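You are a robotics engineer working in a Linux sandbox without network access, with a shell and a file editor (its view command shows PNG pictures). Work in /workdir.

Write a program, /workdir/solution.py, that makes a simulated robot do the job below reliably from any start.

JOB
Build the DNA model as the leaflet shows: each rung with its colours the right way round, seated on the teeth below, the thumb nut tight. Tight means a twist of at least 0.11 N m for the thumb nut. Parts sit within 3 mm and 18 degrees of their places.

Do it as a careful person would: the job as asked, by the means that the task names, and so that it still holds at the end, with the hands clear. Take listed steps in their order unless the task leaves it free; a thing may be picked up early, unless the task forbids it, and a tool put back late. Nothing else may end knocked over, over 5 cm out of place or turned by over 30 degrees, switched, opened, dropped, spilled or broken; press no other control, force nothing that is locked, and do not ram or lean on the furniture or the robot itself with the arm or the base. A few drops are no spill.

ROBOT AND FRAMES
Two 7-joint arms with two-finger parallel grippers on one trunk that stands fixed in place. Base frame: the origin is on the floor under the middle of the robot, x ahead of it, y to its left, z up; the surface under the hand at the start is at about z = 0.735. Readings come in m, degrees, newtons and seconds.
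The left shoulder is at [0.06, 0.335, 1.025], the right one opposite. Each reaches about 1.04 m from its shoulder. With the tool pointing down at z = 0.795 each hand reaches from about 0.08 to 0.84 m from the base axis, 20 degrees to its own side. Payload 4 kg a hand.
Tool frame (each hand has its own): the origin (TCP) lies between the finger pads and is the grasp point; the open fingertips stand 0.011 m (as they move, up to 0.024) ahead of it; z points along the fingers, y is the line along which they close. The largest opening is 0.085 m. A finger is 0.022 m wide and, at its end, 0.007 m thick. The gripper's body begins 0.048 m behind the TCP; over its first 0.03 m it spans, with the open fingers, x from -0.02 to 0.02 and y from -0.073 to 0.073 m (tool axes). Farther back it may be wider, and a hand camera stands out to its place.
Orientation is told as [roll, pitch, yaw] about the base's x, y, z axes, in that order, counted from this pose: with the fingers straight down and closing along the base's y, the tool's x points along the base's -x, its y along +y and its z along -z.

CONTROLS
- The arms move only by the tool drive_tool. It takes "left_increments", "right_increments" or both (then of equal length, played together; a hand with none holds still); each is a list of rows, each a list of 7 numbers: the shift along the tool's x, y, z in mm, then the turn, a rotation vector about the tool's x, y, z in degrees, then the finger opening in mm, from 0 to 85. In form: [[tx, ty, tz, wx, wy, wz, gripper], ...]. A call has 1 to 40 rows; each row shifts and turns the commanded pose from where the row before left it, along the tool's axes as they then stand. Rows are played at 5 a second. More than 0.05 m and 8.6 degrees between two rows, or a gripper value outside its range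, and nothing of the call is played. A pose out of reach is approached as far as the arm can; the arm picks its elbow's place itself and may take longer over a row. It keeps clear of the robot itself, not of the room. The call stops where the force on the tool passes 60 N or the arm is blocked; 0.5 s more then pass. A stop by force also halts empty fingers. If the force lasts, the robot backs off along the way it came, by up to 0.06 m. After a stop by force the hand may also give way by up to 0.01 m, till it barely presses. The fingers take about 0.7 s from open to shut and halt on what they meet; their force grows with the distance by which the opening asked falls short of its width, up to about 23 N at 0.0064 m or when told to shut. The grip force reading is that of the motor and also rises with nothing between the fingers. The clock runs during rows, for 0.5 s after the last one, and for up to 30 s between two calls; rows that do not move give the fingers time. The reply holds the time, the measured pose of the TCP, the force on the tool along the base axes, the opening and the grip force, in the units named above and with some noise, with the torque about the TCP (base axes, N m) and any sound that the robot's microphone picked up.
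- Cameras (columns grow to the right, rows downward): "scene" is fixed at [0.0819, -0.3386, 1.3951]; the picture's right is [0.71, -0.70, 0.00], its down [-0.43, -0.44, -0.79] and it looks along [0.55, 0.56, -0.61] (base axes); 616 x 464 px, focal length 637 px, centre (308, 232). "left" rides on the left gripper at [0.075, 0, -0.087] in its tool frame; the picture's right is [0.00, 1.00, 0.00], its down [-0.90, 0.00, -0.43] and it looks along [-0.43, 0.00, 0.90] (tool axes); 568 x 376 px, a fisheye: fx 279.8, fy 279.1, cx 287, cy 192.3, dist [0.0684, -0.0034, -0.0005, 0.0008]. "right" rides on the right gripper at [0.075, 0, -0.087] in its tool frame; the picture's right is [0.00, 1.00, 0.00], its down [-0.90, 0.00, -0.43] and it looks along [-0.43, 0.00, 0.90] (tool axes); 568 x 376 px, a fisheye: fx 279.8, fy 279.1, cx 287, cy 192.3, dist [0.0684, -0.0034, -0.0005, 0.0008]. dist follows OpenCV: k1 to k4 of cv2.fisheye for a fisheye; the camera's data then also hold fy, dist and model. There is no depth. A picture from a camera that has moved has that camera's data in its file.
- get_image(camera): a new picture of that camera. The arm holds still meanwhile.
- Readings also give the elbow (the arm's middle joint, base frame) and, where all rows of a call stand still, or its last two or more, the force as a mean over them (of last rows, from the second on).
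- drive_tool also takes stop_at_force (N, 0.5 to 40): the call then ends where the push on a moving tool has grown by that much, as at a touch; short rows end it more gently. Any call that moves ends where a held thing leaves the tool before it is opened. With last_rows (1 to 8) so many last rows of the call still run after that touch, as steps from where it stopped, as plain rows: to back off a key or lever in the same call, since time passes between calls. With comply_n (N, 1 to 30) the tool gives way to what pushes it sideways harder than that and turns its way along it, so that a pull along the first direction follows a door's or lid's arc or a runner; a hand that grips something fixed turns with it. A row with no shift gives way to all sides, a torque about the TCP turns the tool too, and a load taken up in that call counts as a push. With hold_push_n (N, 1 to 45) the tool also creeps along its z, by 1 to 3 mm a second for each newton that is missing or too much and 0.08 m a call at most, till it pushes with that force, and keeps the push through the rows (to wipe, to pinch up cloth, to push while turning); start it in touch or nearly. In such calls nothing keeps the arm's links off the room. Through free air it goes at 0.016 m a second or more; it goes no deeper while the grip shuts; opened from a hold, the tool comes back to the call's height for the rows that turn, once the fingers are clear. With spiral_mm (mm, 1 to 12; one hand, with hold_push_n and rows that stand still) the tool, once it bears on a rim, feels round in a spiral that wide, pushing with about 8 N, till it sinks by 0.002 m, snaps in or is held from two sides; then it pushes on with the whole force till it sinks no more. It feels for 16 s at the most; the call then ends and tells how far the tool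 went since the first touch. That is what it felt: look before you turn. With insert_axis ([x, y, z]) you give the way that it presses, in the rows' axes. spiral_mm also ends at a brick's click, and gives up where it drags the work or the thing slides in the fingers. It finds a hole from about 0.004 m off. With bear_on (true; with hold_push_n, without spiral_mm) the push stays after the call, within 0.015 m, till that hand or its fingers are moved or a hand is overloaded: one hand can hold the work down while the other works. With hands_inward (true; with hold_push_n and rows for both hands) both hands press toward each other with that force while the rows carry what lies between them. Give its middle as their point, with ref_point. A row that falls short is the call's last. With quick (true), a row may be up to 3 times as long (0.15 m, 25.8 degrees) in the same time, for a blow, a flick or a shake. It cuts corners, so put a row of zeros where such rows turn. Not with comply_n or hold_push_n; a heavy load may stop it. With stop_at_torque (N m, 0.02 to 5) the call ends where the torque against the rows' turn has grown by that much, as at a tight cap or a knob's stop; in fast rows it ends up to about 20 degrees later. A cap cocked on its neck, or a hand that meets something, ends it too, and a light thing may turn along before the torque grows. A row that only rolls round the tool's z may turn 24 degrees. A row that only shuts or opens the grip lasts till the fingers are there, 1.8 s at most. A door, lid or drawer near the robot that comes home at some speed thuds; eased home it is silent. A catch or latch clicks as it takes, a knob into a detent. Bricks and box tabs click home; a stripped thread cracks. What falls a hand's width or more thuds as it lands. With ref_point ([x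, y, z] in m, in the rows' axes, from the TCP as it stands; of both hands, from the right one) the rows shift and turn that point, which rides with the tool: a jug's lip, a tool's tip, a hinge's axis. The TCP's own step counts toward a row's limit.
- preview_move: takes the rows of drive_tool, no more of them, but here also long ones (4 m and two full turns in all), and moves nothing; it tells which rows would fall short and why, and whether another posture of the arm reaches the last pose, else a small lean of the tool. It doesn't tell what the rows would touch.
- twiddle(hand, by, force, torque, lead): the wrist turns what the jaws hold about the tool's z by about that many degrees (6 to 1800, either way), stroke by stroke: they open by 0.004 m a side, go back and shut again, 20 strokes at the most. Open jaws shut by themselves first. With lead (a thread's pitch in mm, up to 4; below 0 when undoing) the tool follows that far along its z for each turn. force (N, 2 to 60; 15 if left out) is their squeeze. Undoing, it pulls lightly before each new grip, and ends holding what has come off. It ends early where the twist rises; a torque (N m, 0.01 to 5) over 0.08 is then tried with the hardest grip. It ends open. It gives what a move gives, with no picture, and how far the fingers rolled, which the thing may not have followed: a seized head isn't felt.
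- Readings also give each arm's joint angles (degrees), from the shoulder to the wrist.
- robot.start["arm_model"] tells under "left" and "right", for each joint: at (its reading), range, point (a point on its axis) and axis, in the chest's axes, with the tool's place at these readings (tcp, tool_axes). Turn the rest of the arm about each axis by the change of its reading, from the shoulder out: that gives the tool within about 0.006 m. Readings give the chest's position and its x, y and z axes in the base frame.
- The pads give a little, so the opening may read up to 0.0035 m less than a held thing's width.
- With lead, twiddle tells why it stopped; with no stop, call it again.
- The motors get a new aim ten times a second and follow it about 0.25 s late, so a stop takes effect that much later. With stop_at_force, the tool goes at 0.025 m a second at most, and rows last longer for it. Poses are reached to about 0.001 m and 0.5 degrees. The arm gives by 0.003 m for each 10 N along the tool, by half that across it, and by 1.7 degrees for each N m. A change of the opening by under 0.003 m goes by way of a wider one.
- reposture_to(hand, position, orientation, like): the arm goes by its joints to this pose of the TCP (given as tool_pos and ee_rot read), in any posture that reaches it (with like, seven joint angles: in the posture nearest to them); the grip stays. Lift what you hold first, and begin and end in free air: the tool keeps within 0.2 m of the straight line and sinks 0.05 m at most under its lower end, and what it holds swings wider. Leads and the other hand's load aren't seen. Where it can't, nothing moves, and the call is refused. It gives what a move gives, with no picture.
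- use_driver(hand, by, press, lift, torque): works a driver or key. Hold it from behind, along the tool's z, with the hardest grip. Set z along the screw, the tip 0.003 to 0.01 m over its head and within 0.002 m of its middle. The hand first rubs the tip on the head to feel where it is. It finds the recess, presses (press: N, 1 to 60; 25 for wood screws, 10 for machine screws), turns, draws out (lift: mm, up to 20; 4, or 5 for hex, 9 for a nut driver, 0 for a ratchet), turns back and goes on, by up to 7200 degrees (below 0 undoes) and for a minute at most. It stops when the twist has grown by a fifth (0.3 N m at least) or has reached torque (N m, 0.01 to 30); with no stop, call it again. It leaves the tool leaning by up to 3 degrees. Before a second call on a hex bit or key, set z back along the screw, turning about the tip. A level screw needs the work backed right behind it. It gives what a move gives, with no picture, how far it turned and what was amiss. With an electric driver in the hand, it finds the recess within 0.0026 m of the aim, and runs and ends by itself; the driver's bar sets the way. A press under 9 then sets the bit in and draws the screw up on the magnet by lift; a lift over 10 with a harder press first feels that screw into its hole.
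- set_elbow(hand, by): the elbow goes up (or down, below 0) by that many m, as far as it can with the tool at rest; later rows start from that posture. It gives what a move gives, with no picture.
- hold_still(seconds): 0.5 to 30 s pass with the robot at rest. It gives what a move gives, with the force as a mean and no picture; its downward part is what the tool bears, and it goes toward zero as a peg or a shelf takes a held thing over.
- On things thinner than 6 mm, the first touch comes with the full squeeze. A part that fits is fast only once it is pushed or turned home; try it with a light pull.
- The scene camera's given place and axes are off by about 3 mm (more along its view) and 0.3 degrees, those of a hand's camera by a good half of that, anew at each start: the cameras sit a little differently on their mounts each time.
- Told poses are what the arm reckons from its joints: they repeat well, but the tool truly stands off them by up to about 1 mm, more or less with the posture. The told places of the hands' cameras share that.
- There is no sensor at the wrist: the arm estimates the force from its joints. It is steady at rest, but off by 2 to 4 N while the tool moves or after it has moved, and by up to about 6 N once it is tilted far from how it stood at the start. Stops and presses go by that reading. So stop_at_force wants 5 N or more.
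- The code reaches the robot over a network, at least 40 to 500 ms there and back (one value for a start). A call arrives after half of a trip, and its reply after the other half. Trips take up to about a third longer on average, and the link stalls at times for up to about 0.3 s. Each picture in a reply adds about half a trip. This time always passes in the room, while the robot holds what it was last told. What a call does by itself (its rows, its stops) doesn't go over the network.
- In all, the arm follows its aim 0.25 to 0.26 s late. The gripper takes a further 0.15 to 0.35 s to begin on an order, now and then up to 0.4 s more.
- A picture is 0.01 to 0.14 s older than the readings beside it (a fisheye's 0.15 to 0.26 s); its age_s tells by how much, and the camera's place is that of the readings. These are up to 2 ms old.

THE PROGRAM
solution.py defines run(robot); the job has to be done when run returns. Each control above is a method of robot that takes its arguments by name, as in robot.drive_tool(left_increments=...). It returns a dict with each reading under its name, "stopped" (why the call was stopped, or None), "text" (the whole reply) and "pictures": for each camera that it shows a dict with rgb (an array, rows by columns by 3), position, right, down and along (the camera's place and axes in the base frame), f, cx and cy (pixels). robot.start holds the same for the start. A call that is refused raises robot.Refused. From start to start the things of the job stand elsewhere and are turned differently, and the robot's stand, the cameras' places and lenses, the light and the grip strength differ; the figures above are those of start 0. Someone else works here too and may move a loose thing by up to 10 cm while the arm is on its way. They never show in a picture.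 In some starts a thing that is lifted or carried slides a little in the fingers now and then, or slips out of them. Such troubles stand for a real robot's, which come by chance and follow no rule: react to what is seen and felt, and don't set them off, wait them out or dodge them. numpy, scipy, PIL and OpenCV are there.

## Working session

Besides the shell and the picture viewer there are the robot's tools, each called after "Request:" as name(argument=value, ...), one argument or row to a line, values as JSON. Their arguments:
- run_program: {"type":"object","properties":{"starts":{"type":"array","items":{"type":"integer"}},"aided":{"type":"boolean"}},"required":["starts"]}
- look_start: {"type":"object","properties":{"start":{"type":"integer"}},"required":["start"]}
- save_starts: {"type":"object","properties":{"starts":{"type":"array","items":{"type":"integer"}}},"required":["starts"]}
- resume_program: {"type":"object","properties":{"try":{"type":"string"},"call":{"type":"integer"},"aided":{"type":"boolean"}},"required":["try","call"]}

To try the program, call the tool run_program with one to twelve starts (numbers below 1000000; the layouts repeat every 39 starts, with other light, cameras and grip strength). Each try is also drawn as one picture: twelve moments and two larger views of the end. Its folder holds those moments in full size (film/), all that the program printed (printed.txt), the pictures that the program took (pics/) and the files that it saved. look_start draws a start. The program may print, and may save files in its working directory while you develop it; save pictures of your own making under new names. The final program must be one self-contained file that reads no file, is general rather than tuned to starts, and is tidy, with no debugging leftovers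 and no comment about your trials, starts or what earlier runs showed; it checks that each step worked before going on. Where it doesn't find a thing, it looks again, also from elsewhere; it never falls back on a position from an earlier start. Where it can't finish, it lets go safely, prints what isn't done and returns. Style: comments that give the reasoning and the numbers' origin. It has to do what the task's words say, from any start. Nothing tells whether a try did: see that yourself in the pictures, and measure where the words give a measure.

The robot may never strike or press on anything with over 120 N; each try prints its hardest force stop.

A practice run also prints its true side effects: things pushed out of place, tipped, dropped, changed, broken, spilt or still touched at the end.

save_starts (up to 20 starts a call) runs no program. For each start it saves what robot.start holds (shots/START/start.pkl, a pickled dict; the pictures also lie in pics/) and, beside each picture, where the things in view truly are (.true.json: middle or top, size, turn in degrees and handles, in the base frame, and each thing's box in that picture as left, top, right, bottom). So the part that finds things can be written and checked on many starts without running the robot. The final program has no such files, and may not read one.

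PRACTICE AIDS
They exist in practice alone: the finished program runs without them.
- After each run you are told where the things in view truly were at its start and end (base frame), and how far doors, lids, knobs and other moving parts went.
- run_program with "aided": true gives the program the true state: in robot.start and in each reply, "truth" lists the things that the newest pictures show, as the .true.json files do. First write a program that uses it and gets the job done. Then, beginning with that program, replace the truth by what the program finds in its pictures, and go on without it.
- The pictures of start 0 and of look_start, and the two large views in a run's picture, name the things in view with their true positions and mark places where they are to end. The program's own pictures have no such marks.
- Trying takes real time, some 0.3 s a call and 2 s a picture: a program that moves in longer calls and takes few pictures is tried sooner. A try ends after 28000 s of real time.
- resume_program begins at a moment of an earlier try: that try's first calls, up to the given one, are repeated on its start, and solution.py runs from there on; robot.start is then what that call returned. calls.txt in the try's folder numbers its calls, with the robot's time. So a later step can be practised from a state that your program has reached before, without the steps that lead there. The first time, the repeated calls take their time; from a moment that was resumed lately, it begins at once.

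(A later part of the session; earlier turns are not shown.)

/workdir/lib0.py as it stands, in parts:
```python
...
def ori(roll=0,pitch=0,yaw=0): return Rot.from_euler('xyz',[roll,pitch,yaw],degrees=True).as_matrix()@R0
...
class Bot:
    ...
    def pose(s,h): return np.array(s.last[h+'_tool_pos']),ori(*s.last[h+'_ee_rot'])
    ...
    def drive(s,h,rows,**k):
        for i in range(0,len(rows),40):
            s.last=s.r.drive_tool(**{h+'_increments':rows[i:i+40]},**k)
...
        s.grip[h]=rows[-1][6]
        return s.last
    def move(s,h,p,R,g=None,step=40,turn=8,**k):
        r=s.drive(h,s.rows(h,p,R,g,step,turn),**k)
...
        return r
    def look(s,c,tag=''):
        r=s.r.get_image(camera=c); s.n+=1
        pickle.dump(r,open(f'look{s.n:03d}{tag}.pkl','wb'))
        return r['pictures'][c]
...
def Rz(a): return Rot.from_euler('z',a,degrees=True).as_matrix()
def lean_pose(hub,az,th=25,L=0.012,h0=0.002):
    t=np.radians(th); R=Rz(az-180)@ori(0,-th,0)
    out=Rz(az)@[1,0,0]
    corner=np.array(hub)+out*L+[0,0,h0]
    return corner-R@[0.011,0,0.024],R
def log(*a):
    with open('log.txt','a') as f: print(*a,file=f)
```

View /workdir/v/a.png

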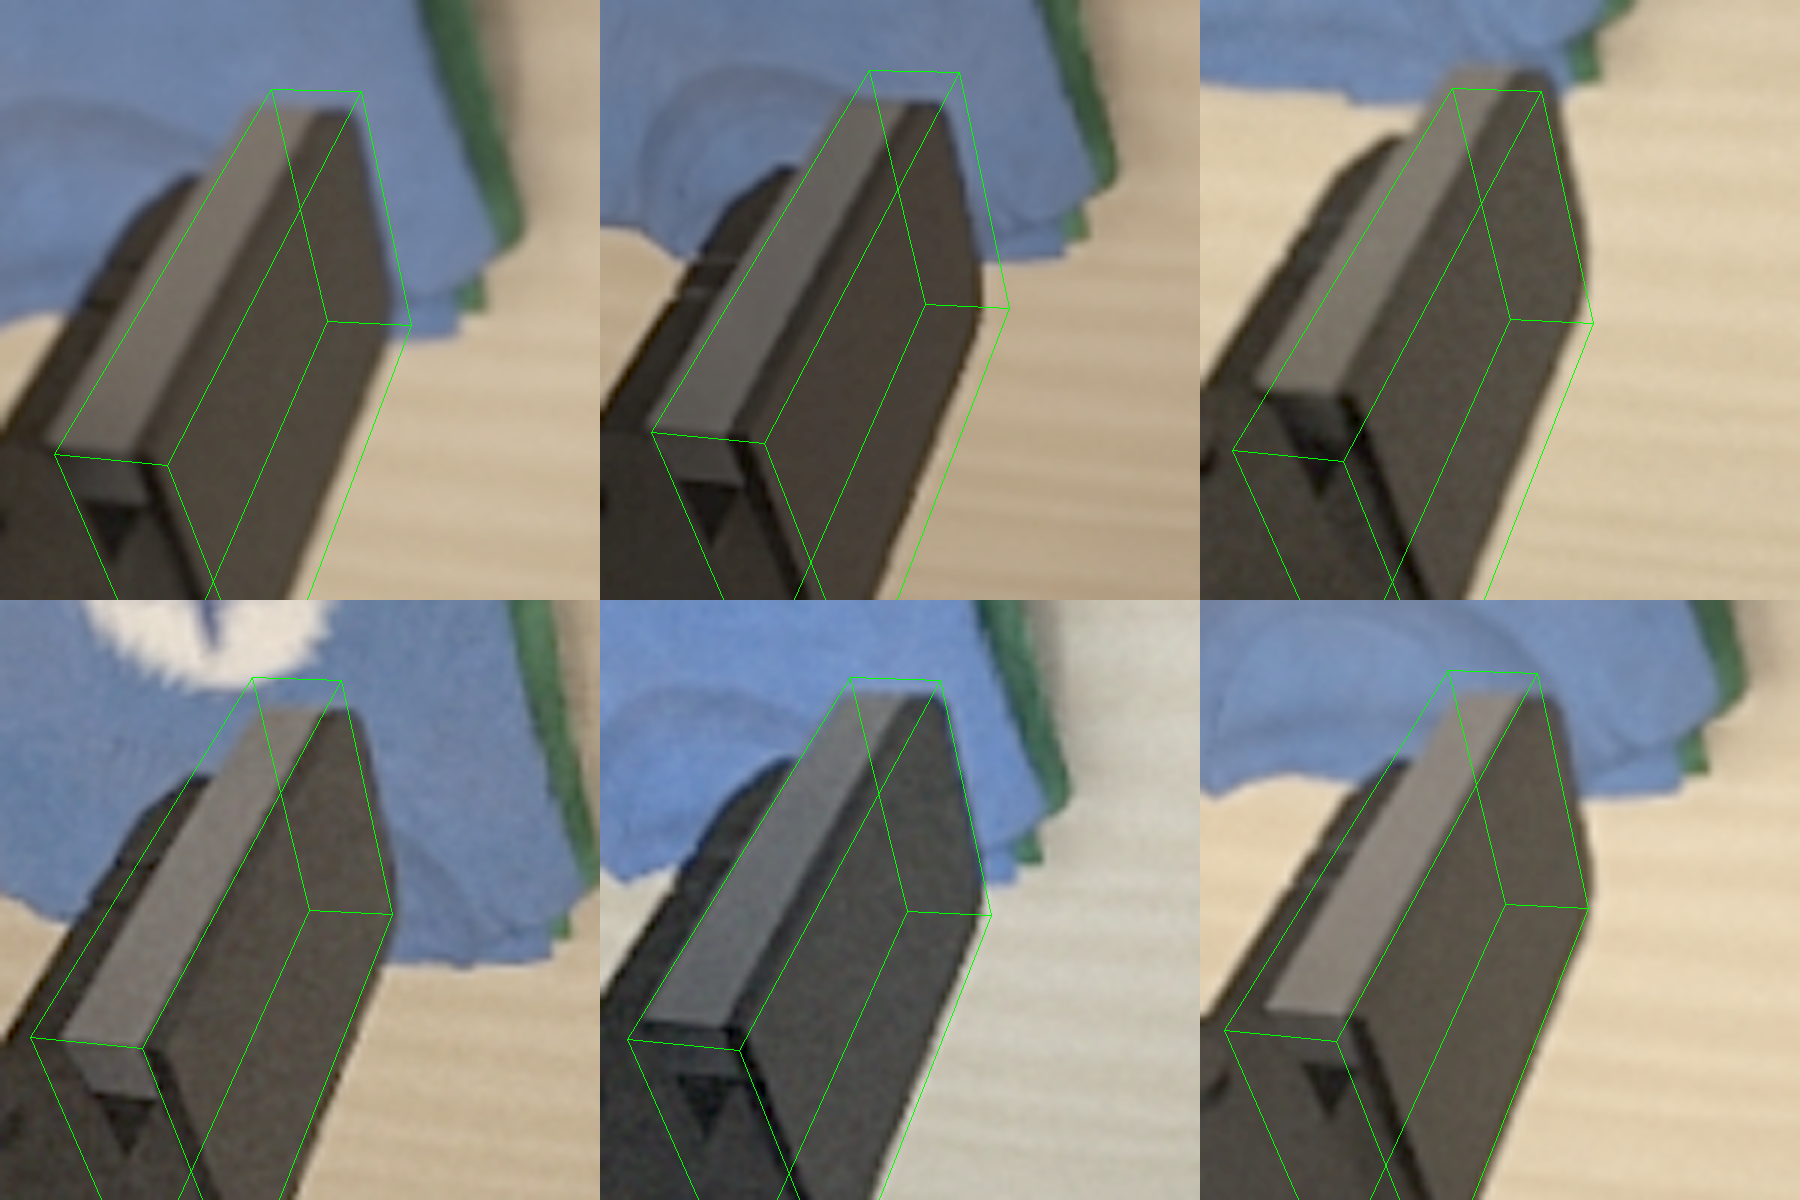

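```bash
cd /workdir; python3 - <<'E'
s=open('lib0.py').read()
s=s.replace("pickle.dump(r,open(","r['state']={k:v for k,v in s.last.items() if k not in('pictures','truth')}; pickle.dump(r,open(")
s=s.replace("def lean_pose(hub,az,th=25,L=0.012,h0=0.002)","def lean_pose(hub,az,th=35,L=0.006,h0=0.0025)")
open('lib0.py','w').write(s)
E
cat lib0.py > solution.py; cat >> solution.py <<'E'
def shot(b,h,tag,p,R,g=None,**k):
    b.move(h,p,R,g,**k); b.look(h,'_'+h+'_'+tag)
def run(robot):
    b=Bot(robot); R=ori()
    for h,y in(('right',-0.14),('left',0.38)):
        b.move(h,[0.45,y,1.05],R)
    shot(b,'right','cal',[0.25,-0.2,1.0],R); shot(b,'left','cal',[0.25,0.4,1.0],R)
    for h,y in(('right',-0.14),('left',0.38)):
        for x in(0.42,0.55,0.68): shot(b,h,'survey',[x,y,1.03],R)
        b.move(h,[0.42,y*1.2 if y>0 else -0.3,1.03],R)
    T=b.last['truth']
    for t in T:
        odd='and' in t['name'].split() and t['tilt']>15
        if odd or t['name']=='thumb nut':
            c=np.array(t['centre']); h='left' if c[1]>0.15 else 'right'; y=c[1]
            b.move(h,[min(c[0],0.62),y,1.02],R)
            shot(b,h,'odd',c+[0,0.04,0.09],R); shot(b,h,'odd',c+[0,0,0.055],R)
            b.move(h,[min(c[0],0.62),y,1.02],R); b.move(h,[0.42,0.45 if h=='left' else -0.3,1.03],R)
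    h='left'; T=robot.get_image(camera='scene')['truth']
    st=[t for t in T if t['name']=='helix stand'][0]; S=np.array(st['centre']); S[2]=0
    az=(st['yaw']-80)%180+80
    rs=[t for t in T if 'and' in t['name'].split() and t['centre'][2]==0.761 and t['centre'][1]>0.2]
    t=min(rs,key=lambda t:t['centre'][0]-t['centre'][1]); c=np.array(t['centre']); c[2]=0.751
    b.move(h,[0.45,0.4,1.03],ori(0,0,135)); b.move(h,[c[0],c[1]+0.03,0.95],ori(0,0,270))
    p,Q=lean_pose(c,t['yaw']+180)
    shot(b,h,'hover',p+[0.04,0,0.06],Q,40); shot(b,h,'hover',p+[0,0,0.03],Q,40)
    shot(b,h,'around',p,Q,step=10); b.drive(h,[[0,0,0,0,0,0,0]]); b.look(h,'_left_shut')
    shot(b,h,'held',p+[0,0,0.04],Q,step=10)
    b.move(h,[0.45,0.4,1.03],ori(0,0,270)); b.move(h,[0.45,0.35,1.03],ori(0,0,150))
    p,Q=lean_pose(S+[0,0,0.957],az); b.move(h,[0.45,0.3,1.03],ori(0,0,az-180)); b.move(h,p+[0,0,0.02],Q)
    for dy in(-0.04,0.04): shot(b,h,'tip',p+Q@[0,dy,0]+[0,0,0.01],Q)
    b.move(h,p,Q,step=10); b.move(h,p,Q); b.look(h,'_left_over')
    b.move(h,p-[0,0,0.03],Q,step=3,stop_at_force=8); b.look(h,'_left_in')
    if b.pose(h)[0][2]<p[2]-0.02:
        b.move(h,p-[0,0,0.17],Q,step=10,stop_at_force=10); b.move(h,p-[0,0,0.2],Q,step=2,stop_at_force=6); b.look(h,'_left_seat')
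        log('seat base z',b.pose(h)[0][2]-p[2]+0.957)
        b.drive(h,[[0,0,0,0,0,0,40]]); q,_=b.pose(h); o=Rz(az)@[1,0,0]
        shot(b,h,'built',q+o*0.03+[0,0,0.03],Q); shot(b,h,'built',q+o*0.04+Q@[0,0.04,0]+[0,0,0.03],Q)
E
```

```text
(no output)
```

Request:
run_program(
  starts=[1,5,12,26,2,22],
  aided=true,
)

```text
start 1: the program ran to its end; ended at 98 s after 68 calls; force stops 0; side effects: none; picture: runs/009_start1/film.png
truly, at the start (base frame, m): helix stand middle [0.65, 0.141, 0.842], turned 176.0 degrees; green and red rung middle [0.441, 0.454, 0.745], turned 78.0 degrees; blue and yellow rung middle [0.667, 0.45, 0.756], turned 18.0 degrees; green and red rung middle [0.575, -0.028, 0.761], turned -90.0 degrees; blue and yellow rung middle [0.49, 0.308, 0.761], turned -90.0 degrees; blue and yellow rung middle [0.66, 0.308, 0.761], turned -90.0 degrees; green and red rung middle [0.575, -0.152, 0.761], turned -90.0 degrees; blue and yellow rung middle [0.518, 0.454, 0.753], turned -81.0 degrees; green and red rung middle [0.412, 0.0, 0.745], turned 117.0 degrees; green and red rung middle [0.66, -0.028, 0.761], turned -90.0 degrees; blue and yellow rung middle [0.575, 0.308, 0.761], turned -90.0 degrees; green and red rung middle [0.467, -0.217, 0.746], turned 135.0 degrees; thumb nut middle [0.647, -0.123, 0.75], turned 12.0 degrees; rung board middle [0.575, -0.09, 0.747], turned -90.0 degrees; folded blue t-shirt middle [0.575, -0.417, 0.766], turned -89.0 degrees; folded green t-shirt middle [0.578, -0.413, 0.745], turned -91.0 degrees
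truly, at the end (base frame, m): helix stand middle [0.65, 0.141, 0.842], turned 176.0 degrees; green and red rung middle [0.441, 0.454, 0.745], turned 78.0 degrees; blue and yellow rung middle [0.667, 0.45, 0.756], turned 18.0 degrees; green and red rung middle [0.575, -0.028, 0.761], turned -90.0 degrees; blue and yellow rung middle [0.65, 0.141, 0.777], turned -4.0 degrees; blue and yellow rung middle [0.66, 0.308, 0.761], turned -90.0 degrees; green and red rung middle [0.575, -0.152, 0.761], turned -90.0 degrees; blue and yellow rung middle [0.518, 0.454, 0.753], turned -81.0 degrees; green and red rung middle [0.412, 0.0, 0.745], turned 117.0 degrees; green and red rung middle [0.66, -0.028, 0.761], turned -90.0 degrees; blue and yellow rung middle [0.575, 0.308, 0.761], turned -90.0 degrees; green and red rung middle [0.467, -0.217, 0.746], turned 135.0 degrees; thumb nut middle [0.647, -0.123, 0.75], turned 12.0 degrees; rung board middle [0.575, 0.37, 0.747], turned -90.0 degrees; rung board middle [0.575, -0.09, 0.747], turned -90.0 degrees; helix leaflet middle [0.904, 0.146, 0.868], turned -93.0 degrees

start 5: the program ran to its end; ended at 105 s after 68 calls; force stops 0; side effects: none; picture: runs/009_start5/film.png
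truly, at the start (base frame, m): helix stand middle [0.642, 0.092, 0.842], turned 62.0 degrees; green and red rung middle [0.54, 0.382, 0.761], turned -90.0 degrees; blue and yellow rung middle [0.711, 0.454, 0.748], turned 90.0 degrees; green and red rung middle [0.625, -0.078, 0.761], turned -90.0 degrees; blue and yellow rung middle [0.516, 0.248, 0.753], turned -15.0 degrees; blue and yellow rung middle [0.71, 0.258, 0.761], turned -90.0 degrees; green and red rung middle [0.625, -0.202, 0.761], turned -90.0 degrees; blue and yellow rung middle [0.625, 0.382, 0.761], turned -90.0 degrees; green and red rung middle [0.488, -0.077, 0.748], turned 38.0 degrees; green and red rung middle [0.71, -0.078, 0.761], turned -90.0 degrees; blue and yellow rung middle [0.625, 0.258, 0.761], turned -90.0 degrees; green and red rung middle [0.494, -0.261, 0.746], turned -45.0 degrees; thumb nut middle [0.71, -0.202, 0.758], turned -90.0 degrees; folded blue t-shirt middle [0.626, -0.467, 0.766], turned -89.0 degrees; folded green t-shirt middle [0.628, -0.463, 0.745], turned -91.0 degrees; rung board middle [0.625, -0.14, 0.747], turned -90.0 degrees
truly, at the end (base frame, m): helix stand middle [0.642, 0.092, 0.842], turned 62.0 degrees; green and red rung middle [0.642, 0.092, 0.777], turned 63.0 degrees; blue and yellow rung middle [0.711, 0.454, 0.748], turned 90.0 degrees; green and red rung middle [0.625, -0.078, 0.761], turned -90.0 degrees; blue and yellow rung middle [0.516, 0.248, 0.753], turned -15.0 degrees; blue and yellow rung middle [0.71, 0.258, 0.761], turned -90.0 degrees; green and red rung middle [0.625, -0.202, 0.761], turned -90.0 degrees; blue and yellow rung middle [0.625, 0.382, 0.761], turned -90.0 degrees; green and red rung middle [0.488, -0.077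, 0.748], turned 38.0 degrees; green and red rung middle [0.71, -0.078, 0.761], turned -90.0 degrees; blue and yellow rung middle [0.625, 0.258, 0.761], turned -90.0 degrees; green and red rung middle [0.494, -0.261, 0.746], turned -45.0 degrees; thumb nut middle [0.71, -0.202, 0.758], turned -90.0 degrees; rung board middle [0.625, -0.14, 0.747], turned -90.0 degrees; rung board middle [0.625, 0.32, 0.747], turned -90.0 degrees; helix leaflet middle [0.929, 0.107, 0.868], turned -105.0 degrees

start 12: the program ran to its end; ended at 82 s after 60 calls; force stops 0; side effects: dna stand is still touched; picture: runs/009_start12/film.png
truly, at the start (base frame, m): helix stand middle [0.426, 0.134, 0.842], turned -27.0 degrees; green and red rung middle [0.438, 0.462, 0.745], turned -109.0 degrees; blue and yellow rung middle [0.682, 0.426, 0.753], turned -152.0 degrees; green and red rung middle [0.579, -0.049, 0.761], turned -94.0 degrees; blue and yellow rung middle [0.49, 0.308, 0.761], turned -90.0 degrees; blue and yellow rung middle [0.715, 0.302, 0.745], turned 106.0 degrees; green and red rung middle [0.587, -0.2, 0.753], turned -107.0 degrees; blue and yellow rung middle [0.559, 0.424, 0.757], turned 142.0 degrees; green and red rung middle [0.437, -0.019, 0.748], turned 158.0 degrees; green and red rung middle [0.664, -0.054, 0.761], turned -94.0 degrees; blue and yellow rung middle [0.575, 0.308, 0.761], turned -90.0 degrees; green and red rung middle [0.439, -0.183, 0.745], turned -80.0 degrees; thumb nut middle [0.656, -0.178, 0.758], turned -94.0 degrees; rung board middle [0.575, -0.11, 0.747], turned -94.0 degrees; rung board middle [0.575, 0.37, 0.747], turned -90.0 degrees; folded blue t-shirt middle [0.576, -0.417, 0.766], turned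 -89.0 degrees
truly, at the end (base frame, m): helix stand middle [0.426, 0.134, 0.842], turned -27.0 degrees; green and red rung middle [0.438, 0.462, 0.745], turned -109.0 degrees; blue and yellow rung middle [0.682, 0.426, 0.753], turned -152.0 degrees; green and red rung middle [0.579, -0.049, 0.761], turned -94.0 degrees; blue and yellow rung middle [0.43, 0.273, 0.745], turned -49.0 degrees; blue and yellow rung middle [0.715, 0.302, 0.745], turned 106.0 degrees; green and red rung middle [0.587, -0.2, 0.753], turned -107.0 degrees; blue and yellow rung middle [0.559, 0.424, 0.757], turned 142.0 degrees; green and red rung middle [0.437, -0.019, 0.748], turned 158.0 degrees; green and red rung middle [0.664, -0.054, 0.761], turned -94.0 degrees; blue and yellow rung middle [0.575, 0.308, 0.761], turned -90.0 degrees; green and red rung middle [0.439, -0.183, 0.745], turned -80.0 degrees; thumb nut middle [0.656, -0.178, 0.758], turned -94.0 degrees; folded blue t-shirt middle [0.576, -0.417, 0.766], turned -89.0 degrees; folded green t-shirt middle [0.578, -0.413, 0.745], turned -91.0 degrees; rung board middle [0.575, 0.37, 0.747], turned -90.0 degrees

start 26: the program ran to its end; ended at 107 s after 68 calls; force stops 0; side effects: none; picture: runs/009_start26/film.png
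truly, at the start (base frame, m): helix stand middle [0.627, 0.132, 0.842], turned 167.0 degrees; green and red rung middle [0.488, 0.426, 0.761], turned -91.0 degrees; blue and yellow rung middle [0.642, 0.504, 0.748], turned -139.0 degrees; green and red rung middle [0.575, -0.028, 0.761], turned -90.0 degrees; blue and yellow rung middle [0.486, 0.302, 0.761], turned -91.0 degrees; blue and yellow rung middle [0.656, 0.3, 0.761], turned -91.0 degrees; green and red rung middle [0.625, -0.145, 0.753], turned 34.0 degrees; blue and yellow rung middle [0.566, 0.48, 0.752], turned -67.0 degrees; green and red rung middle [0.49, -0.028, 0.761], turned -90.0 degrees; green and red rung middle [0.66, -0.028, 0.761], turned -90.0 degrees; blue and yellow rung middle [0.571, 0.301, 0.761], turned -91.0 degrees; green and red rung middle [0.49, -0.152, 0.761], turned -90.0 degrees; thumb nut middle [0.712, -0.176, 0.742], turned -154.0 degrees; rung board middle [0.572, 0.363, 0.747], turned -91.0 degrees; folded blue t-shirt middle [0.576, -0.417, 0.766], turned -89.0 degrees; rung board middle [0.575, -0.09, 0.747], turned -90.0 degrees
truly, at the end (base frame, m): helix stand middle [0.627, 0.132, 0.842], turned 167.0 degrees; green and red rung middle [0.626, 0.132, 0.777], turned -14.0 degrees; blue and yellow rung middle [0.642, 0.504, 0.748], turned -139.0 degrees; green and red rung middle [0.575, -0.028, 0.761], turned -90.0 degrees; blue and yellow rung middle [0.486, 0.302, 0.761], turned -91.0 degrees; blue and yellow rung middle [0.656, 0.3, 0.761], turned -91.0 degrees; green and red rung middle [0.625, -0.145, 0.753], turned 34.0 degrees; blue and yellow rung middle [0.566, 0.48, 0.752], turned -67.0 degrees; green and red rung middle [0.49, -0.028, 0.761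], turned -90.0 degrees; green and red rung middle [0.66, -0.028, 0.761], turned -90.0 degrees; blue and yellow rung middle [0.571, 0.301, 0.761], turned -91.0 degrees; green and red rung middle [0.49, -0.152, 0.761], turned -90.0 degrees; thumb nut middle [0.712, -0.176, 0.742], turned -154.0 degrees; rung board middle [0.572, 0.363, 0.747], turned -91.0 degrees; helix leaflet middle [0.846, 0.263, 0.868], turned -97.0 degrees; rung board middle [0.575, -0.09, 0.747], turned -90.0 degrees

start 2: the program ran to its end; ended at 110 s after 75 calls; force stops 0; side effects: none; picture: runs/009_start2/film.png
truly, at the start (base frame, m): helix stand middle [0.573, 0.144, 0.842], turned -20.0 degrees; green and red rung middle [0.479, 0.444, 0.761], turned -90.0 degrees; blue and yellow rung middle [0.69, 0.488, 0.747], turned -31.0 degrees; green and red rung middle [0.573, -0.033, 0.761], turned -91.0 degrees; blue and yellow rung middle [0.48, 0.321, 0.761], turned -90.0 degrees; blue and yellow rung middle [0.691, 0.309, 0.748], turned 88.0 degrees; green and red rung middle [0.595, -0.154, 0.753], turned -98.0 degrees; blue and yellow rung middle [0.564, 0.445, 0.761], turned -90.0 degrees; green and red rung middle [0.441, -0.013, 0.748], turned -1.0 degrees; green and red rung middle [0.658, -0.035, 0.761], turned -91.0 degrees; blue and yellow rung middle [0.565, 0.321, 0.761], turned -90.0 degrees; green and red rung middle [0.407, -0.105, 0.746], turned -121.0 degrees; thumb nut middle [0.693, -0.165, 0.747], turned 2.0 degrees; rung board middle [0.571, -0.095, 0.747], turned -91.0 degrees; rung board middle [0.564, 0.383, 0.747], turned -90.0 degrees; folded blue t-shirt middle [0.576, -0.417, 0.766], turned -89.0 degrees
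truly, at the end (base frame, m): helix stand middle [0.573, 0.144, 0.842], turned -20.0 degrees; green and red rung middle [0.573, 0.144, 0.777], turned -19.0 degrees; blue and yellow rung middle [0.69, 0.488, 0.747], turned -31.0 degrees; green and red rung middle [0.573, -0.033, 0.761], turned -91.0 degrees; blue and yellow rung middle [0.48, 0.32, 0.761], turned -89.0 degrees; blue and yellow rung middle [0.691, 0.309, 0.748], turned 88.0 degrees; green and red rung middle [0.595, -0.154, 0.753], turned -98.0 degrees; blue and yellow rung middle [0.564, 0.445, 0.761], turned -89.0 degrees; green and red rung middle [0.441, -0.013, 0.748], turned -1.0 degrees; green and red rung middle [0.658, -0.035, 0.761], turned -91.0 degrees; blue and yellow rung middle [0.565, 0.321, 0.761], turned -89.0 degrees; green and red rung middle [0.349, -0.13, 0.746], turned -120.0 degrees; thumb nut middle [0.693, -0.165, 0.747], turned 2.0 degrees; rung board middle [0.564, 0.383, 0.747], turned -89.0 degrees; folded blue t-shirt middle [0.576, -0.417, 0.766], turned -89.0 degrees; folded green t-shirt middle [0.578, -0.413, 0.745], turned -91.0 degrees

start 22: the program ran to its end; ended at 87 s after 68 calls; force stops 0; side effects: none; picture: runs/009_start22/film.png
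truly, at the start (base frame, m): helix stand middle [0.422, 0.141, 0.842], turned -44.0 degrees; green and red rung middle [0.49, 0.432, 0.761], turned -90.0 degrees; blue and yellow rung middle [0.659, 0.499, 0.748], turned -61.0 degrees; green and red rung middle [0.591, -0.039, 0.761], turned -90.0 degrees; blue and yellow rung middle [0.49, 0.308, 0.761], turned -90.0 degrees; blue and yellow rung middle [0.73, 0.301, 0.745], turned 102.0 degrees; green and red rung middle [0.607, -0.157, 0.756], turned 106.0 degrees; blue and yellow rung middle [0.575, 0.432, 0.761], turned -90.0 degrees; green and red rung middle [0.506, -0.039, 0.761], turned -90.0 degrees; green and red rung middle [0.676, -0.04, 0.761], turned -90.0 degrees; blue and yellow rung middle [0.575, 0.308, 0.761], turned -90.0 degrees; green and red rung middle [0.509, -0.188, 0.753], turned -47.0 degrees; thumb nut middle [0.676, -0.164, 0.758], turned -90.0 degrees; rung board middle [0.575, 0.37, 0.747], turned -90.0 degrees; rung board middle [0.591, -0.101, 0.747], turned -90.0 degrees; folded blue t-shirt middle [0.575, -0.417, 0.766], turned -89.0 degrees
truly, at the end (base frame, m): helix stand middle [0.422, 0.141, 0.842], turned -44.0 degrees; green and red rung middle [0.421, 0.141, 0.777], turned -45.0 degrees; blue and yellow rung middle [0.659, 0.499, 0.748], turned -61.0 degrees; green and red rung middle [0.591, -0.039, 0.761], turned -90.0 degrees; blue and yellow rung middle [0.49, 0.308, 0.761], turned -90.0 degrees; blue and yellow rung middle [0.73, 0.301, 0.745], turned 102.0 degrees; green and red rung middle [0.634, -0.143, 0.753], turned 112.0 degrees; blue and yellow rung middle [0.575, 0.432, 0.761], turned -90.0 degrees; green and red rung middle [0.506, -0.039, 0.761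], turned -90.0 degrees; green and red rung middle [0.676, -0.04, 0.761], turned -90.0 degrees; blue and yellow rung middle [0.575, 0.308, 0.761], turned -90.0 degrees; green and red rung middle [0.509, -0.188, 0.753], turned -47.0 degrees; thumb nut middle [0.676, -0.164, 0.758], turned -90.0 degrees; rung board middle [0.575, 0.37, 0.747], turned -90.0 degrees; folded blue t-shirt middle [0.575, -0.417, 0.766], turned -89.0 degrees; folded green t-shirt middle [0.578, -0.413, 0.745], turned -91.0 degrees
```

```bash
cd /workdir; for d in runs/009*; do echo == $d $(ls $d/*.pkl | wc -l); sed 's/ j \[.*//' $d/log.txt | grep -v STOP| cut -c1-120 | tail -n 6|head -4; done
```

```text
== runs/009_start1 24
left err mm [0.1 0.3 0.5] deg 0.4 t 83.7 F [-0.5, -0.4, 0.5] w 0.0221
left err mm [ 0.2  0.2 -0.3] deg 0.4 t 90.3 F [-0.2, 0.3, 2.5] w 0.0221
left err mm [ 0.5  0.2 10. ] deg 0.4 t 93.7 F [-0.5, -0.6, 3.6] w 0.0221
seat base z 0.7670310101372028
== runs/009_start12 21
left err mm [ 24.6 113.5  17.1] deg 25.3 t 74.2 F [-0.3, 0.3, 0.9] w 0.0
left err mm [0.4 0.4 0.4] deg 0.1 t 75.9 F [3.1, 0.7, 1.5] w 0.0
left err mm [-0.3  0.4 -0.7] deg 0.3 t 77.1 F [2.5, 0.4, 0.8] w 0.0
left err mm [ 0.4 -0.2  0. ] deg 0.1 t 79.1 F [2.5, 0.9, 1.3] w 0.0
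== runs/009_start2 26
left err mm [-0.1  0.2  0.3] deg 0.3 t 101.6 F [0.7, -2.8, 2.1] w 0.0221
left err mm [  0.    0.2 140.2] deg 0.1 t 103.4 F [-0.4, -1.6, 1.6] w 0.0221
left err mm [ -0.2   0.3 170.1] deg 0.5 t 104.9 F [-0.1, -1.4, 0.5] w 0.0221
seat base z 0.9271310101372028
== runs/009_start22 24
left err mm [-0.3  0.   1.1] deg 0.5 t 74.9 F [-1.8, -0.9, 4.8] w 0.0221
left err mm [ 0.1  0.1 -1. ] deg 0.4 t 81.3 F [-2.9, -1.5, 2.8] w 0.0221
left err mm [ 0.3 -0.1 15.5] deg 0.6 t 83.4 F [-4.6, -1.6, 3.9] w 0.0221
seat base z 0.7725310101372028
== runs/009_start26 24
left err mm [-0.  -0.3  0.6] deg 0.5 t 92.5 F [0.7, -0.2, 0.0] w 0.022
left err mm [ 0.3 -0.3 -1.6] deg 0.1 t 99.2 F [2.7, -1.4, 0.0] w 0.022
left err mm [ 0.4 -0.3 11.2] deg 0.5 t 102.8 F [1.4, -0.2, -0.2] w 0.022
seat base z 0.7682310101372027
== runs/009_start5 24
left err mm [-0.7  0.2 -0.1] deg 0.4 t 89.3 F [-1.7, -3.6, 1.5] w 0.022
left err mm [-0.4 -0.2 -0.2] deg 0.2 t 96.1 F [-0.3, -3.9, 2.1] w 0.022
left err mm [-0.4  0.2 10.2] deg 0.4 t 99.4 F [-2.1, -4.0, 2.2] w 0.022
seat base z 0.7672310101372027
```

```bash
cd /workdir && ls -la && cat lib0.py && cat vis.py && cat truth.py && cat src/v0.py
```

```text
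total 64
drwxr-xr-x  8 agent agent 4096 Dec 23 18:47 .
drwxr-xr-x 22 root  root  4096 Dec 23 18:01 ..
-rw-r--r--  1 agent agent  874 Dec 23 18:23 leaf.py
-rw-r--r--  1 agent agent 2320 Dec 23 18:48 lib0.py
-rw-r--r--  1 agent agent  290 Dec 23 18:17 loc.py
drwxr-xr-x  2 agent agent 4096 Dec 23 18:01 pics
drwxr-xr-x 18 agent agent 4096 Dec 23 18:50 runs
drwxr-xr-x 42 agent agent 4096 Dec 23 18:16 shots
-rw-r--r--  1 agent agent 4713 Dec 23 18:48 solution.py
drwxr-xr-x  2 agent agent 4096 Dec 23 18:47 src
drwxr-xr-x  3 agent agent 4096 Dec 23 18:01 start0
-rw-r--r--  1 agent agent  319 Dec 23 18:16 truth.py
drwxr-xr-x  2 agent agent 4096 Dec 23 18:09 v
-rw-r--r--  1 agent agent 1253 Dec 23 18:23 vis.py
import numpy as np, pickle
from scipy.spatial.transform import Rotation as Rot
R0=np.diag([-1.,1.,-1.])
def ori(roll=0,pitch=0,yaw=0): return Rot.from_euler('xyz',[roll,pitch,yaw],degrees=True).as_matrix()@R0
CAM=np.array([0.075,0,-0.087]); ALONG=np.array([-0.4316,0,0.9021])
class Bot:
    def __init__(s,robot):
        s.r=robot; s.last=robot.start; s.grip={h:min(85,1000*robot.start[h+'_gripper_width']) for h in('left','right')}; s.n=0
    def pose(s,h): return np.array(s.last[h+'_tool_pos']),ori(*s.last[h+'_ee_rot'])
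    def rows(s,h,p,R,g=None,step=40,turn=8,start=None):
        p0,Ra=start or s.pose(h); g=s.grip[h] if g is None else g
        w=Rot.from_matrix(Ra.T@R).as_rotvec(); d=np.array(p)-p0
        n=max(1,int(np.ceil(max(np.linalg.norm(d)*1000/step,np.degrees(np.linalg.norm(w))/turn))))
        out=[]
        for i in range(n):
            Ri=Ra@Rot.from_rotvec(w*i/n).as_matrix()
            out.append([*map(float,Ri.T@d*1000/n),*map(float,np.degrees(w)/n),float(g)])
        return out
    def drive(s,h,rows,**k):
        for i in range(0,len(rows),40):
            s.last=s.r.drive_tool(**{h+'_increments':rows[i:i+40]},**k)
            if s.last['stopped']: log('STOP',s.last['stopped']); break
        s.grip[h]=rows[-1][6]
        return s.last
    def move(s,h,p,R,g=None,step=40,turn=8,**k):
        r=s.drive(h,s.rows(h,p,R,g,step,turn),**k)
        q,Q=s.pose(h); log(h,'err mm',np.round((q-p)*1000,1),'deg',round(np.degrees(Rot.from_matrix(Q.T@R).magnitude()),1),'t',r['time'],'F',r[h+'_force'],'w',r[h+'_gripper_width'],'j',r[h+'_joint angles'])
        return r
    def look(s,c,tag=''):
        r=s.r.get_image(camera=c); s.n+=1
        r['state']={k:v for k,v in s.last.items() if k not in('pictures','truth')}; pickle.dump(r,open(f'look{s.n:03d}{tag}.pkl','wb'))
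        return r['pictures'][c]
    def view(s,h,target,dist,R,g=None):
        p=np.array(target)-R@ALONG*dist-R@CAM
        s.move(h,p,R,g); s.r.hold_still(seconds=0.5); return s.look(h)
def Rz(a): return Rot.from_euler('z',a,degrees=True).as_matrix()
def lean_pose(hub,az,th=35,L=0.006,h0=0.0025):
    t=np.radians(th); R=Rz(az-180)@ori(0,-th,0)
    out=Rz(az)@[1,0,0]
    corner=np.array(hub)+out*L+[0,0,h0]
    return corner-R@[0.011,0,0.024],R
def log(*a):
    with open('log.txt','a') as f: print(*a,file=f)
import numpy as np, cv2, json, pickle, glob
from PIL import Image
def load(path):
    d=json.load(open(path.replace('.png','.json'))); d={k:(np.array(v) if isinstance(v,list) else v) for k,v in d.items()}
    d['rgb']=np.array(Image.open(path).convert('RGB')); return d
def project(d,P):
    Q=(np.asarray(P,float)-d['position'])@np.array([d['right'],d['down'],d['along']]).T
    if 'dist' in d:
        r=np.hypot(Q[...,0],Q[...,1])+1e-12; t=np.arctan2(r,Q[...,2]); k=d['dist']; t2=t*t
        s=t*(1+t2*(k[0]+t2*(k[1]+t2*(k[2]+t2*k[3]))))/r
        return np.stack([d['cx']+d['f']*s*Q[...,0],d['cy']+d['fy']*s*Q[...,1]],-1)
    return np.stack([d['cx']+d['f']*Q[...,0]/Q[...,2],d['cy']+d['f']*Q[...,1]/Q[...,2]],-1)
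def warp(d,o,u,v,w,h,res):
    a,b=np.meshgrid(np.arange(int(w/res))*res,np.arange(int(h/res))*res)
    uv=project(d,np.array(o)+a[...,None]*np.array(u)+b[...,None]*np.array(v)).astype(np.float32)
    return cv2.remap(d['rgb'],uv[...,0],uv[...,1],cv2.INTER_CUBIC)
def sheet(ims,n,path):
    h=max(i.shape[0] for i in ims); w=max(i.shape[1] for i in ims)
    W=np.zeros((h*((len(ims)+n-1)//n),w*n,3),np.uint8)
    for k,i in enumerate(ims): W[h*(k//n):h*(k//n)+i.shape[0],w*(k%n):w*(k%n)+i.shape[1]]=i
    Image.fromarray(W).save(path)
import json,pickle,numpy as np
def things(s):
    T={}
    for c in ['scene','left','right']:
        for t in json.load(open(f'shots/{s}/pics/000_{c}.true.json'))['things']:
            T[(t['name'],tuple(t['centre']))]=t
    return list(T.values())
def start(s): return pickle.load(open(f'shots/{s}/start.pkl','rb'))
import numpy as np, cv2
from scipy.spatial.transform import Rotation as Rot
from scipy.ndimage import gaussian_filter1d
def unit(v): return v/(np.linalg.norm(v,axis=-1,keepdims=True)+1e-12)
class View:
    def __init__(s,d,shift=(0,0,0)):
        s.axes=np.array([d['right'],d['down'],d['along']],float); u,_,vt=np.linalg.svd(s.axes); s.axes=u@vt
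        s.eye=np.array(d['position'])+np.array(shift)@s.axes; s.d=d; s.f=d['f']
        s.img=d['rgb'].astype(np.float32)
    def project(s,P):
        d=s.d; Q=(P-s.eye)@s.axes.T
        r=np.hypot(Q[...,0],Q[...,1])+1e-12; t=np.arctan2(r,Q[...,2]); k=d['dist']; t2=t*t
        a=t*(1+t2*(k[0]+t2*(k[1]+t2*(k[2]+t2*k[3]))))/r
        return np.stack([d['cx']+d['f']*a*Q[...,0],d['cy']+d['fy']*a*Q[...,1]],-1)
    def sample(s,P):
        uv=s.project(P).astype(np.float32)
        return cv2.remap(s.img,uv[...,0],uv[...,1],cv2.INTER_CUBIC,borderMode=cv2.BORDER_REPLICATE)
CAM_AXES=np.array([[0,1,0],[-0.9026,0,-0.4305],[-0.4305,0,0.9026]])
```

```bash
cd /workdir && cat solution.py && ls runs && ls runs/009_start1
```

```text
import numpy as np, pickle
from scipy.spatial.transform import Rotation as Rot
R0=np.diag([-1.,1.,-1.])
def ori(roll=0,pitch=0,yaw=0): return Rot.from_euler('xyz',[roll,pitch,yaw],degrees=True).as_matrix()@R0
CAM=np.array([0.075,0,-0.087]); ALONG=np.array([-0.4316,0,0.9021])
class Bot:
    def __init__(s,robot):
        s.r=robot; s.last=robot.start; s.grip={h:min(85,1000*robot.start[h+'_gripper_width']) for h in('left','right')}; s.n=0
    def pose(s,h): return np.array(s.last[h+'_tool_pos']),ori(*s.last[h+'_ee_rot'])
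    def rows(s,h,p,R,g=None,step=40,turn=8,start=None):
        p0,Ra=start or s.pose(h); g=s.grip[h] if g is None else g
        w=Rot.from_matrix(Ra.T@R).as_rotvec(); d=np.array(p)-p0
        n=max(1,int(np.ceil(max(np.linalg.norm(d)*1000/step,np.degrees(np.linalg.norm(w))/turn))))
        out=[]
        for i in range(n):
            Ri=Ra@Rot.from_rotvec(w*i/n).as_matrix()
            out.append([*map(float,Ri.T@d*1000/n),*map(float,np.degrees(w)/n),float(g)])
        return out
    def drive(s,h,rows,**k):
        for i in range(0,len(rows),40):
            s.last=s.r.drive_tool(**{h+'_increments':rows[i:i+40]},**k)
            if s.last['stopped']: log('STOP',s.last['stopped']); break
        s.grip[h]=rows[-1][6]
        return s.last
    def move(s,h,p,R,g=None,step=40,turn=8,**k):
        r=s.drive(h,s.rows(h,p,R,g,step,turn),**k)
        q,Q=s.pose(h); log(h,'err mm',np.round((q-p)*1000,1),'deg',round(np.degrees(Rot.from_matrix(Q.T@R).magnitude()),1),'t',r['time'],'F',r[h+'_force'],'w',r[h+'_gripper_width'],'j',r[h+'_joint angles'])
        return r
    def look(s,c,tag=''):
        r=s.r.get_image(camera=c); s.n+=1
        r['state']={k:v for k,v in s.last.items() if k not in('pictures','truth')}; pickle.dump(r,open(f'look{s.n:03d}{tag}.pkl','wb'))
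        return r['pictures'][c]
    def view(s,h,target,dist,R,g=None):
        p=np.array(target)-R@ALONG*dist-R@CAM
        s.move(h,p,R,g); s.r.hold_still(seconds=0.5); return s.look(h)
def Rz(a): return Rot.from_euler('z',a,degrees=True).as_matrix()
def lean_pose(hub,az,th=35,L=0.006,h0=0.0025):
    t=np.radians(th); R=Rz(az-180)@ori(0,-th,0)
    out=Rz(az)@[1,0,0]
    corner=np.array(hub)+out*L+[0,0,h0]
    return corner-R@[0.011,0,0.024],R
def log(*a):
    with open('log.txt','a') as f: print(*a,file=f)
def shot(b,h,tag,p,R,g=None,**k):
    b.move(h,p,R,g,**k); b.look(h,'_'+h+'_'+tag)
def run(robot):
    b=Bot(robot); R=ori()
    for h,y in(('right',-0.14),('left',0.38)):
        b.move(h,[0.45,y,1.05],R)
    shot(b,'right','cal',[0.25,-0.2,1.0],R); shot(b,'left','cal',[0.25,0.4,1.0],R)
    for h,y in(('right',-0.14),('left',0.38)):
        for x in(0.42,0.55,0.68): shot(b,h,'survey',[x,y,1.03],R)
        b.move(h,[0.42,y*1.2 if y>0 else -0.3,1.03],R)
    T=b.last['truth']
    for t in T:
        odd='and' in t['name'].split() and t['tilt']>15
        if odd or t['name']=='thumb nut':
            c=np.array(t['centre']); h='left' if c[1]>0.15 else 'right'; y=c[1]
            b.move(h,[min(c[0],0.62),y,1.02],R)
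            shot(b,h,'odd',c+[0,0.04,0.09],R); shot(b,h,'odd',c+[0,0,0.055],R)
            b.move(h,[min(c[0],0.62),y,1.02],R); b.move(h,[0.42,0.45 if h=='left' else -0.3,1.03],R)
    h='left'; T=robot.get_image(camera='scene')['truth']
    st=[t for t in T if t['name']=='helix stand'][0]; S=np.array(st['centre']); S[2]=0
    az=(st['yaw']-80)%180+80
    rs=[t for t in T if 'and' in t['name'].split() and t['centre'][2]==0.761 and t['centre'][1]>0.2]
    t=min(rs,key=lambda t:t['centre'][0]-t['centre'][1]); c=np.array(t['centre']); c[2]=0.751
    b.move(h,[0.45,0.4,1.03],ori(0,0,135)); b.move(h,[c[0],c[1]+0.03,0.95],ori(0,0,270))
    p,Q=lean_pose(c,t['yaw']+180)
    shot(b,h,'hover',p+[0.04,0,0.06],Q,40); shot(b,h,'hover',p+[0,0,0.03],Q,40)
    shot(b,h,'around',p,Q,step=10); b.drive(h,[[0,0,0,0,0,0,0]]); b.look(h,'_left_shut')
    shot(b,h,'held',p+[0,0,0.04],Q,step=10)
    b.move(h,[0.45,0.4,1.03],ori(0,0,270)); b.move(h,[0.45,0.35,1.03],ori(0,0,150))
    p,Q=lean_pose(S+[0,0,0.957],az); b.move(h,[0.45,0.3,1.03],ori(0,0,az-180)); b.move(h,p+[0,0,0.02],Q)
    for dy in(-0.04,0.04): shot(b,h,'tip',p+Q@[0,dy,0]+[0,0,0.01],Q)
    b.move(h,p,Q,step=10); b.move(h,p,Q); b.look(h,'_left_over')
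    b.move(h,p-[0,0,0.03],Q,step=3,stop_at_force=8); b.look(h,'_left_in')
    if b.pose(h)[0][2]<p[2]-0.02:
        b.move(h,p-[0,0,0.17],Q,step=10,stop_at_force=10); b.move(h,p-[0,0,0.2],Q,step=2,stop_at_force=6); b.look(h,'_left_seat')
        log('seat base z',b.pose(h)[0][2]-p[2]+0.957)
        b.drive(h,[[0,0,0,0,0,0,40]]); q,_=b.pose(h); o=Rz(az)@[1,0,0]
        shot(b,h,'built',q+o*0.03+[0,0,0.03],Q); shot(b,h,'built',q+o*0.04+Q@[0,0.04,0]+[0,0,0.03],Q)
003_start26
004_start0
005_start0
006_start0
007_start3
007_start34
008_start0
008_start2
008_start39
008_start78
009_start1
009_start12
009_start2
009_start22
009_start26
009_start5
calls.txt
film
film.png
log.txt
look001_right_cal.pkl
look002_left_cal.pkl
look003_right_survey.pkl
look004_right_survey.pkl
look005_right_survey.pkl
look006_left_survey.pkl
look007_left_survey.pkl
look008_left_survey.pkl
look009_left_odd.pkl
look010_left_odd.pkl
look011_right_odd.pkl
look012_right_odd.pkl
look013_left_hover.pkl
look014_left_hover.pkl
look015_left_around.pkl
look016_left_shut.pkl
look017_left_held.pkl
look018_left_tip.pkl
look019_left_tip.pkl
look020_left_over.pkl
look021_left_in.pkl
look022_left_seat.pkl
look023_left_built.pkl
look024_left_built.pkl
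pics
printed.txt
solution.py
```

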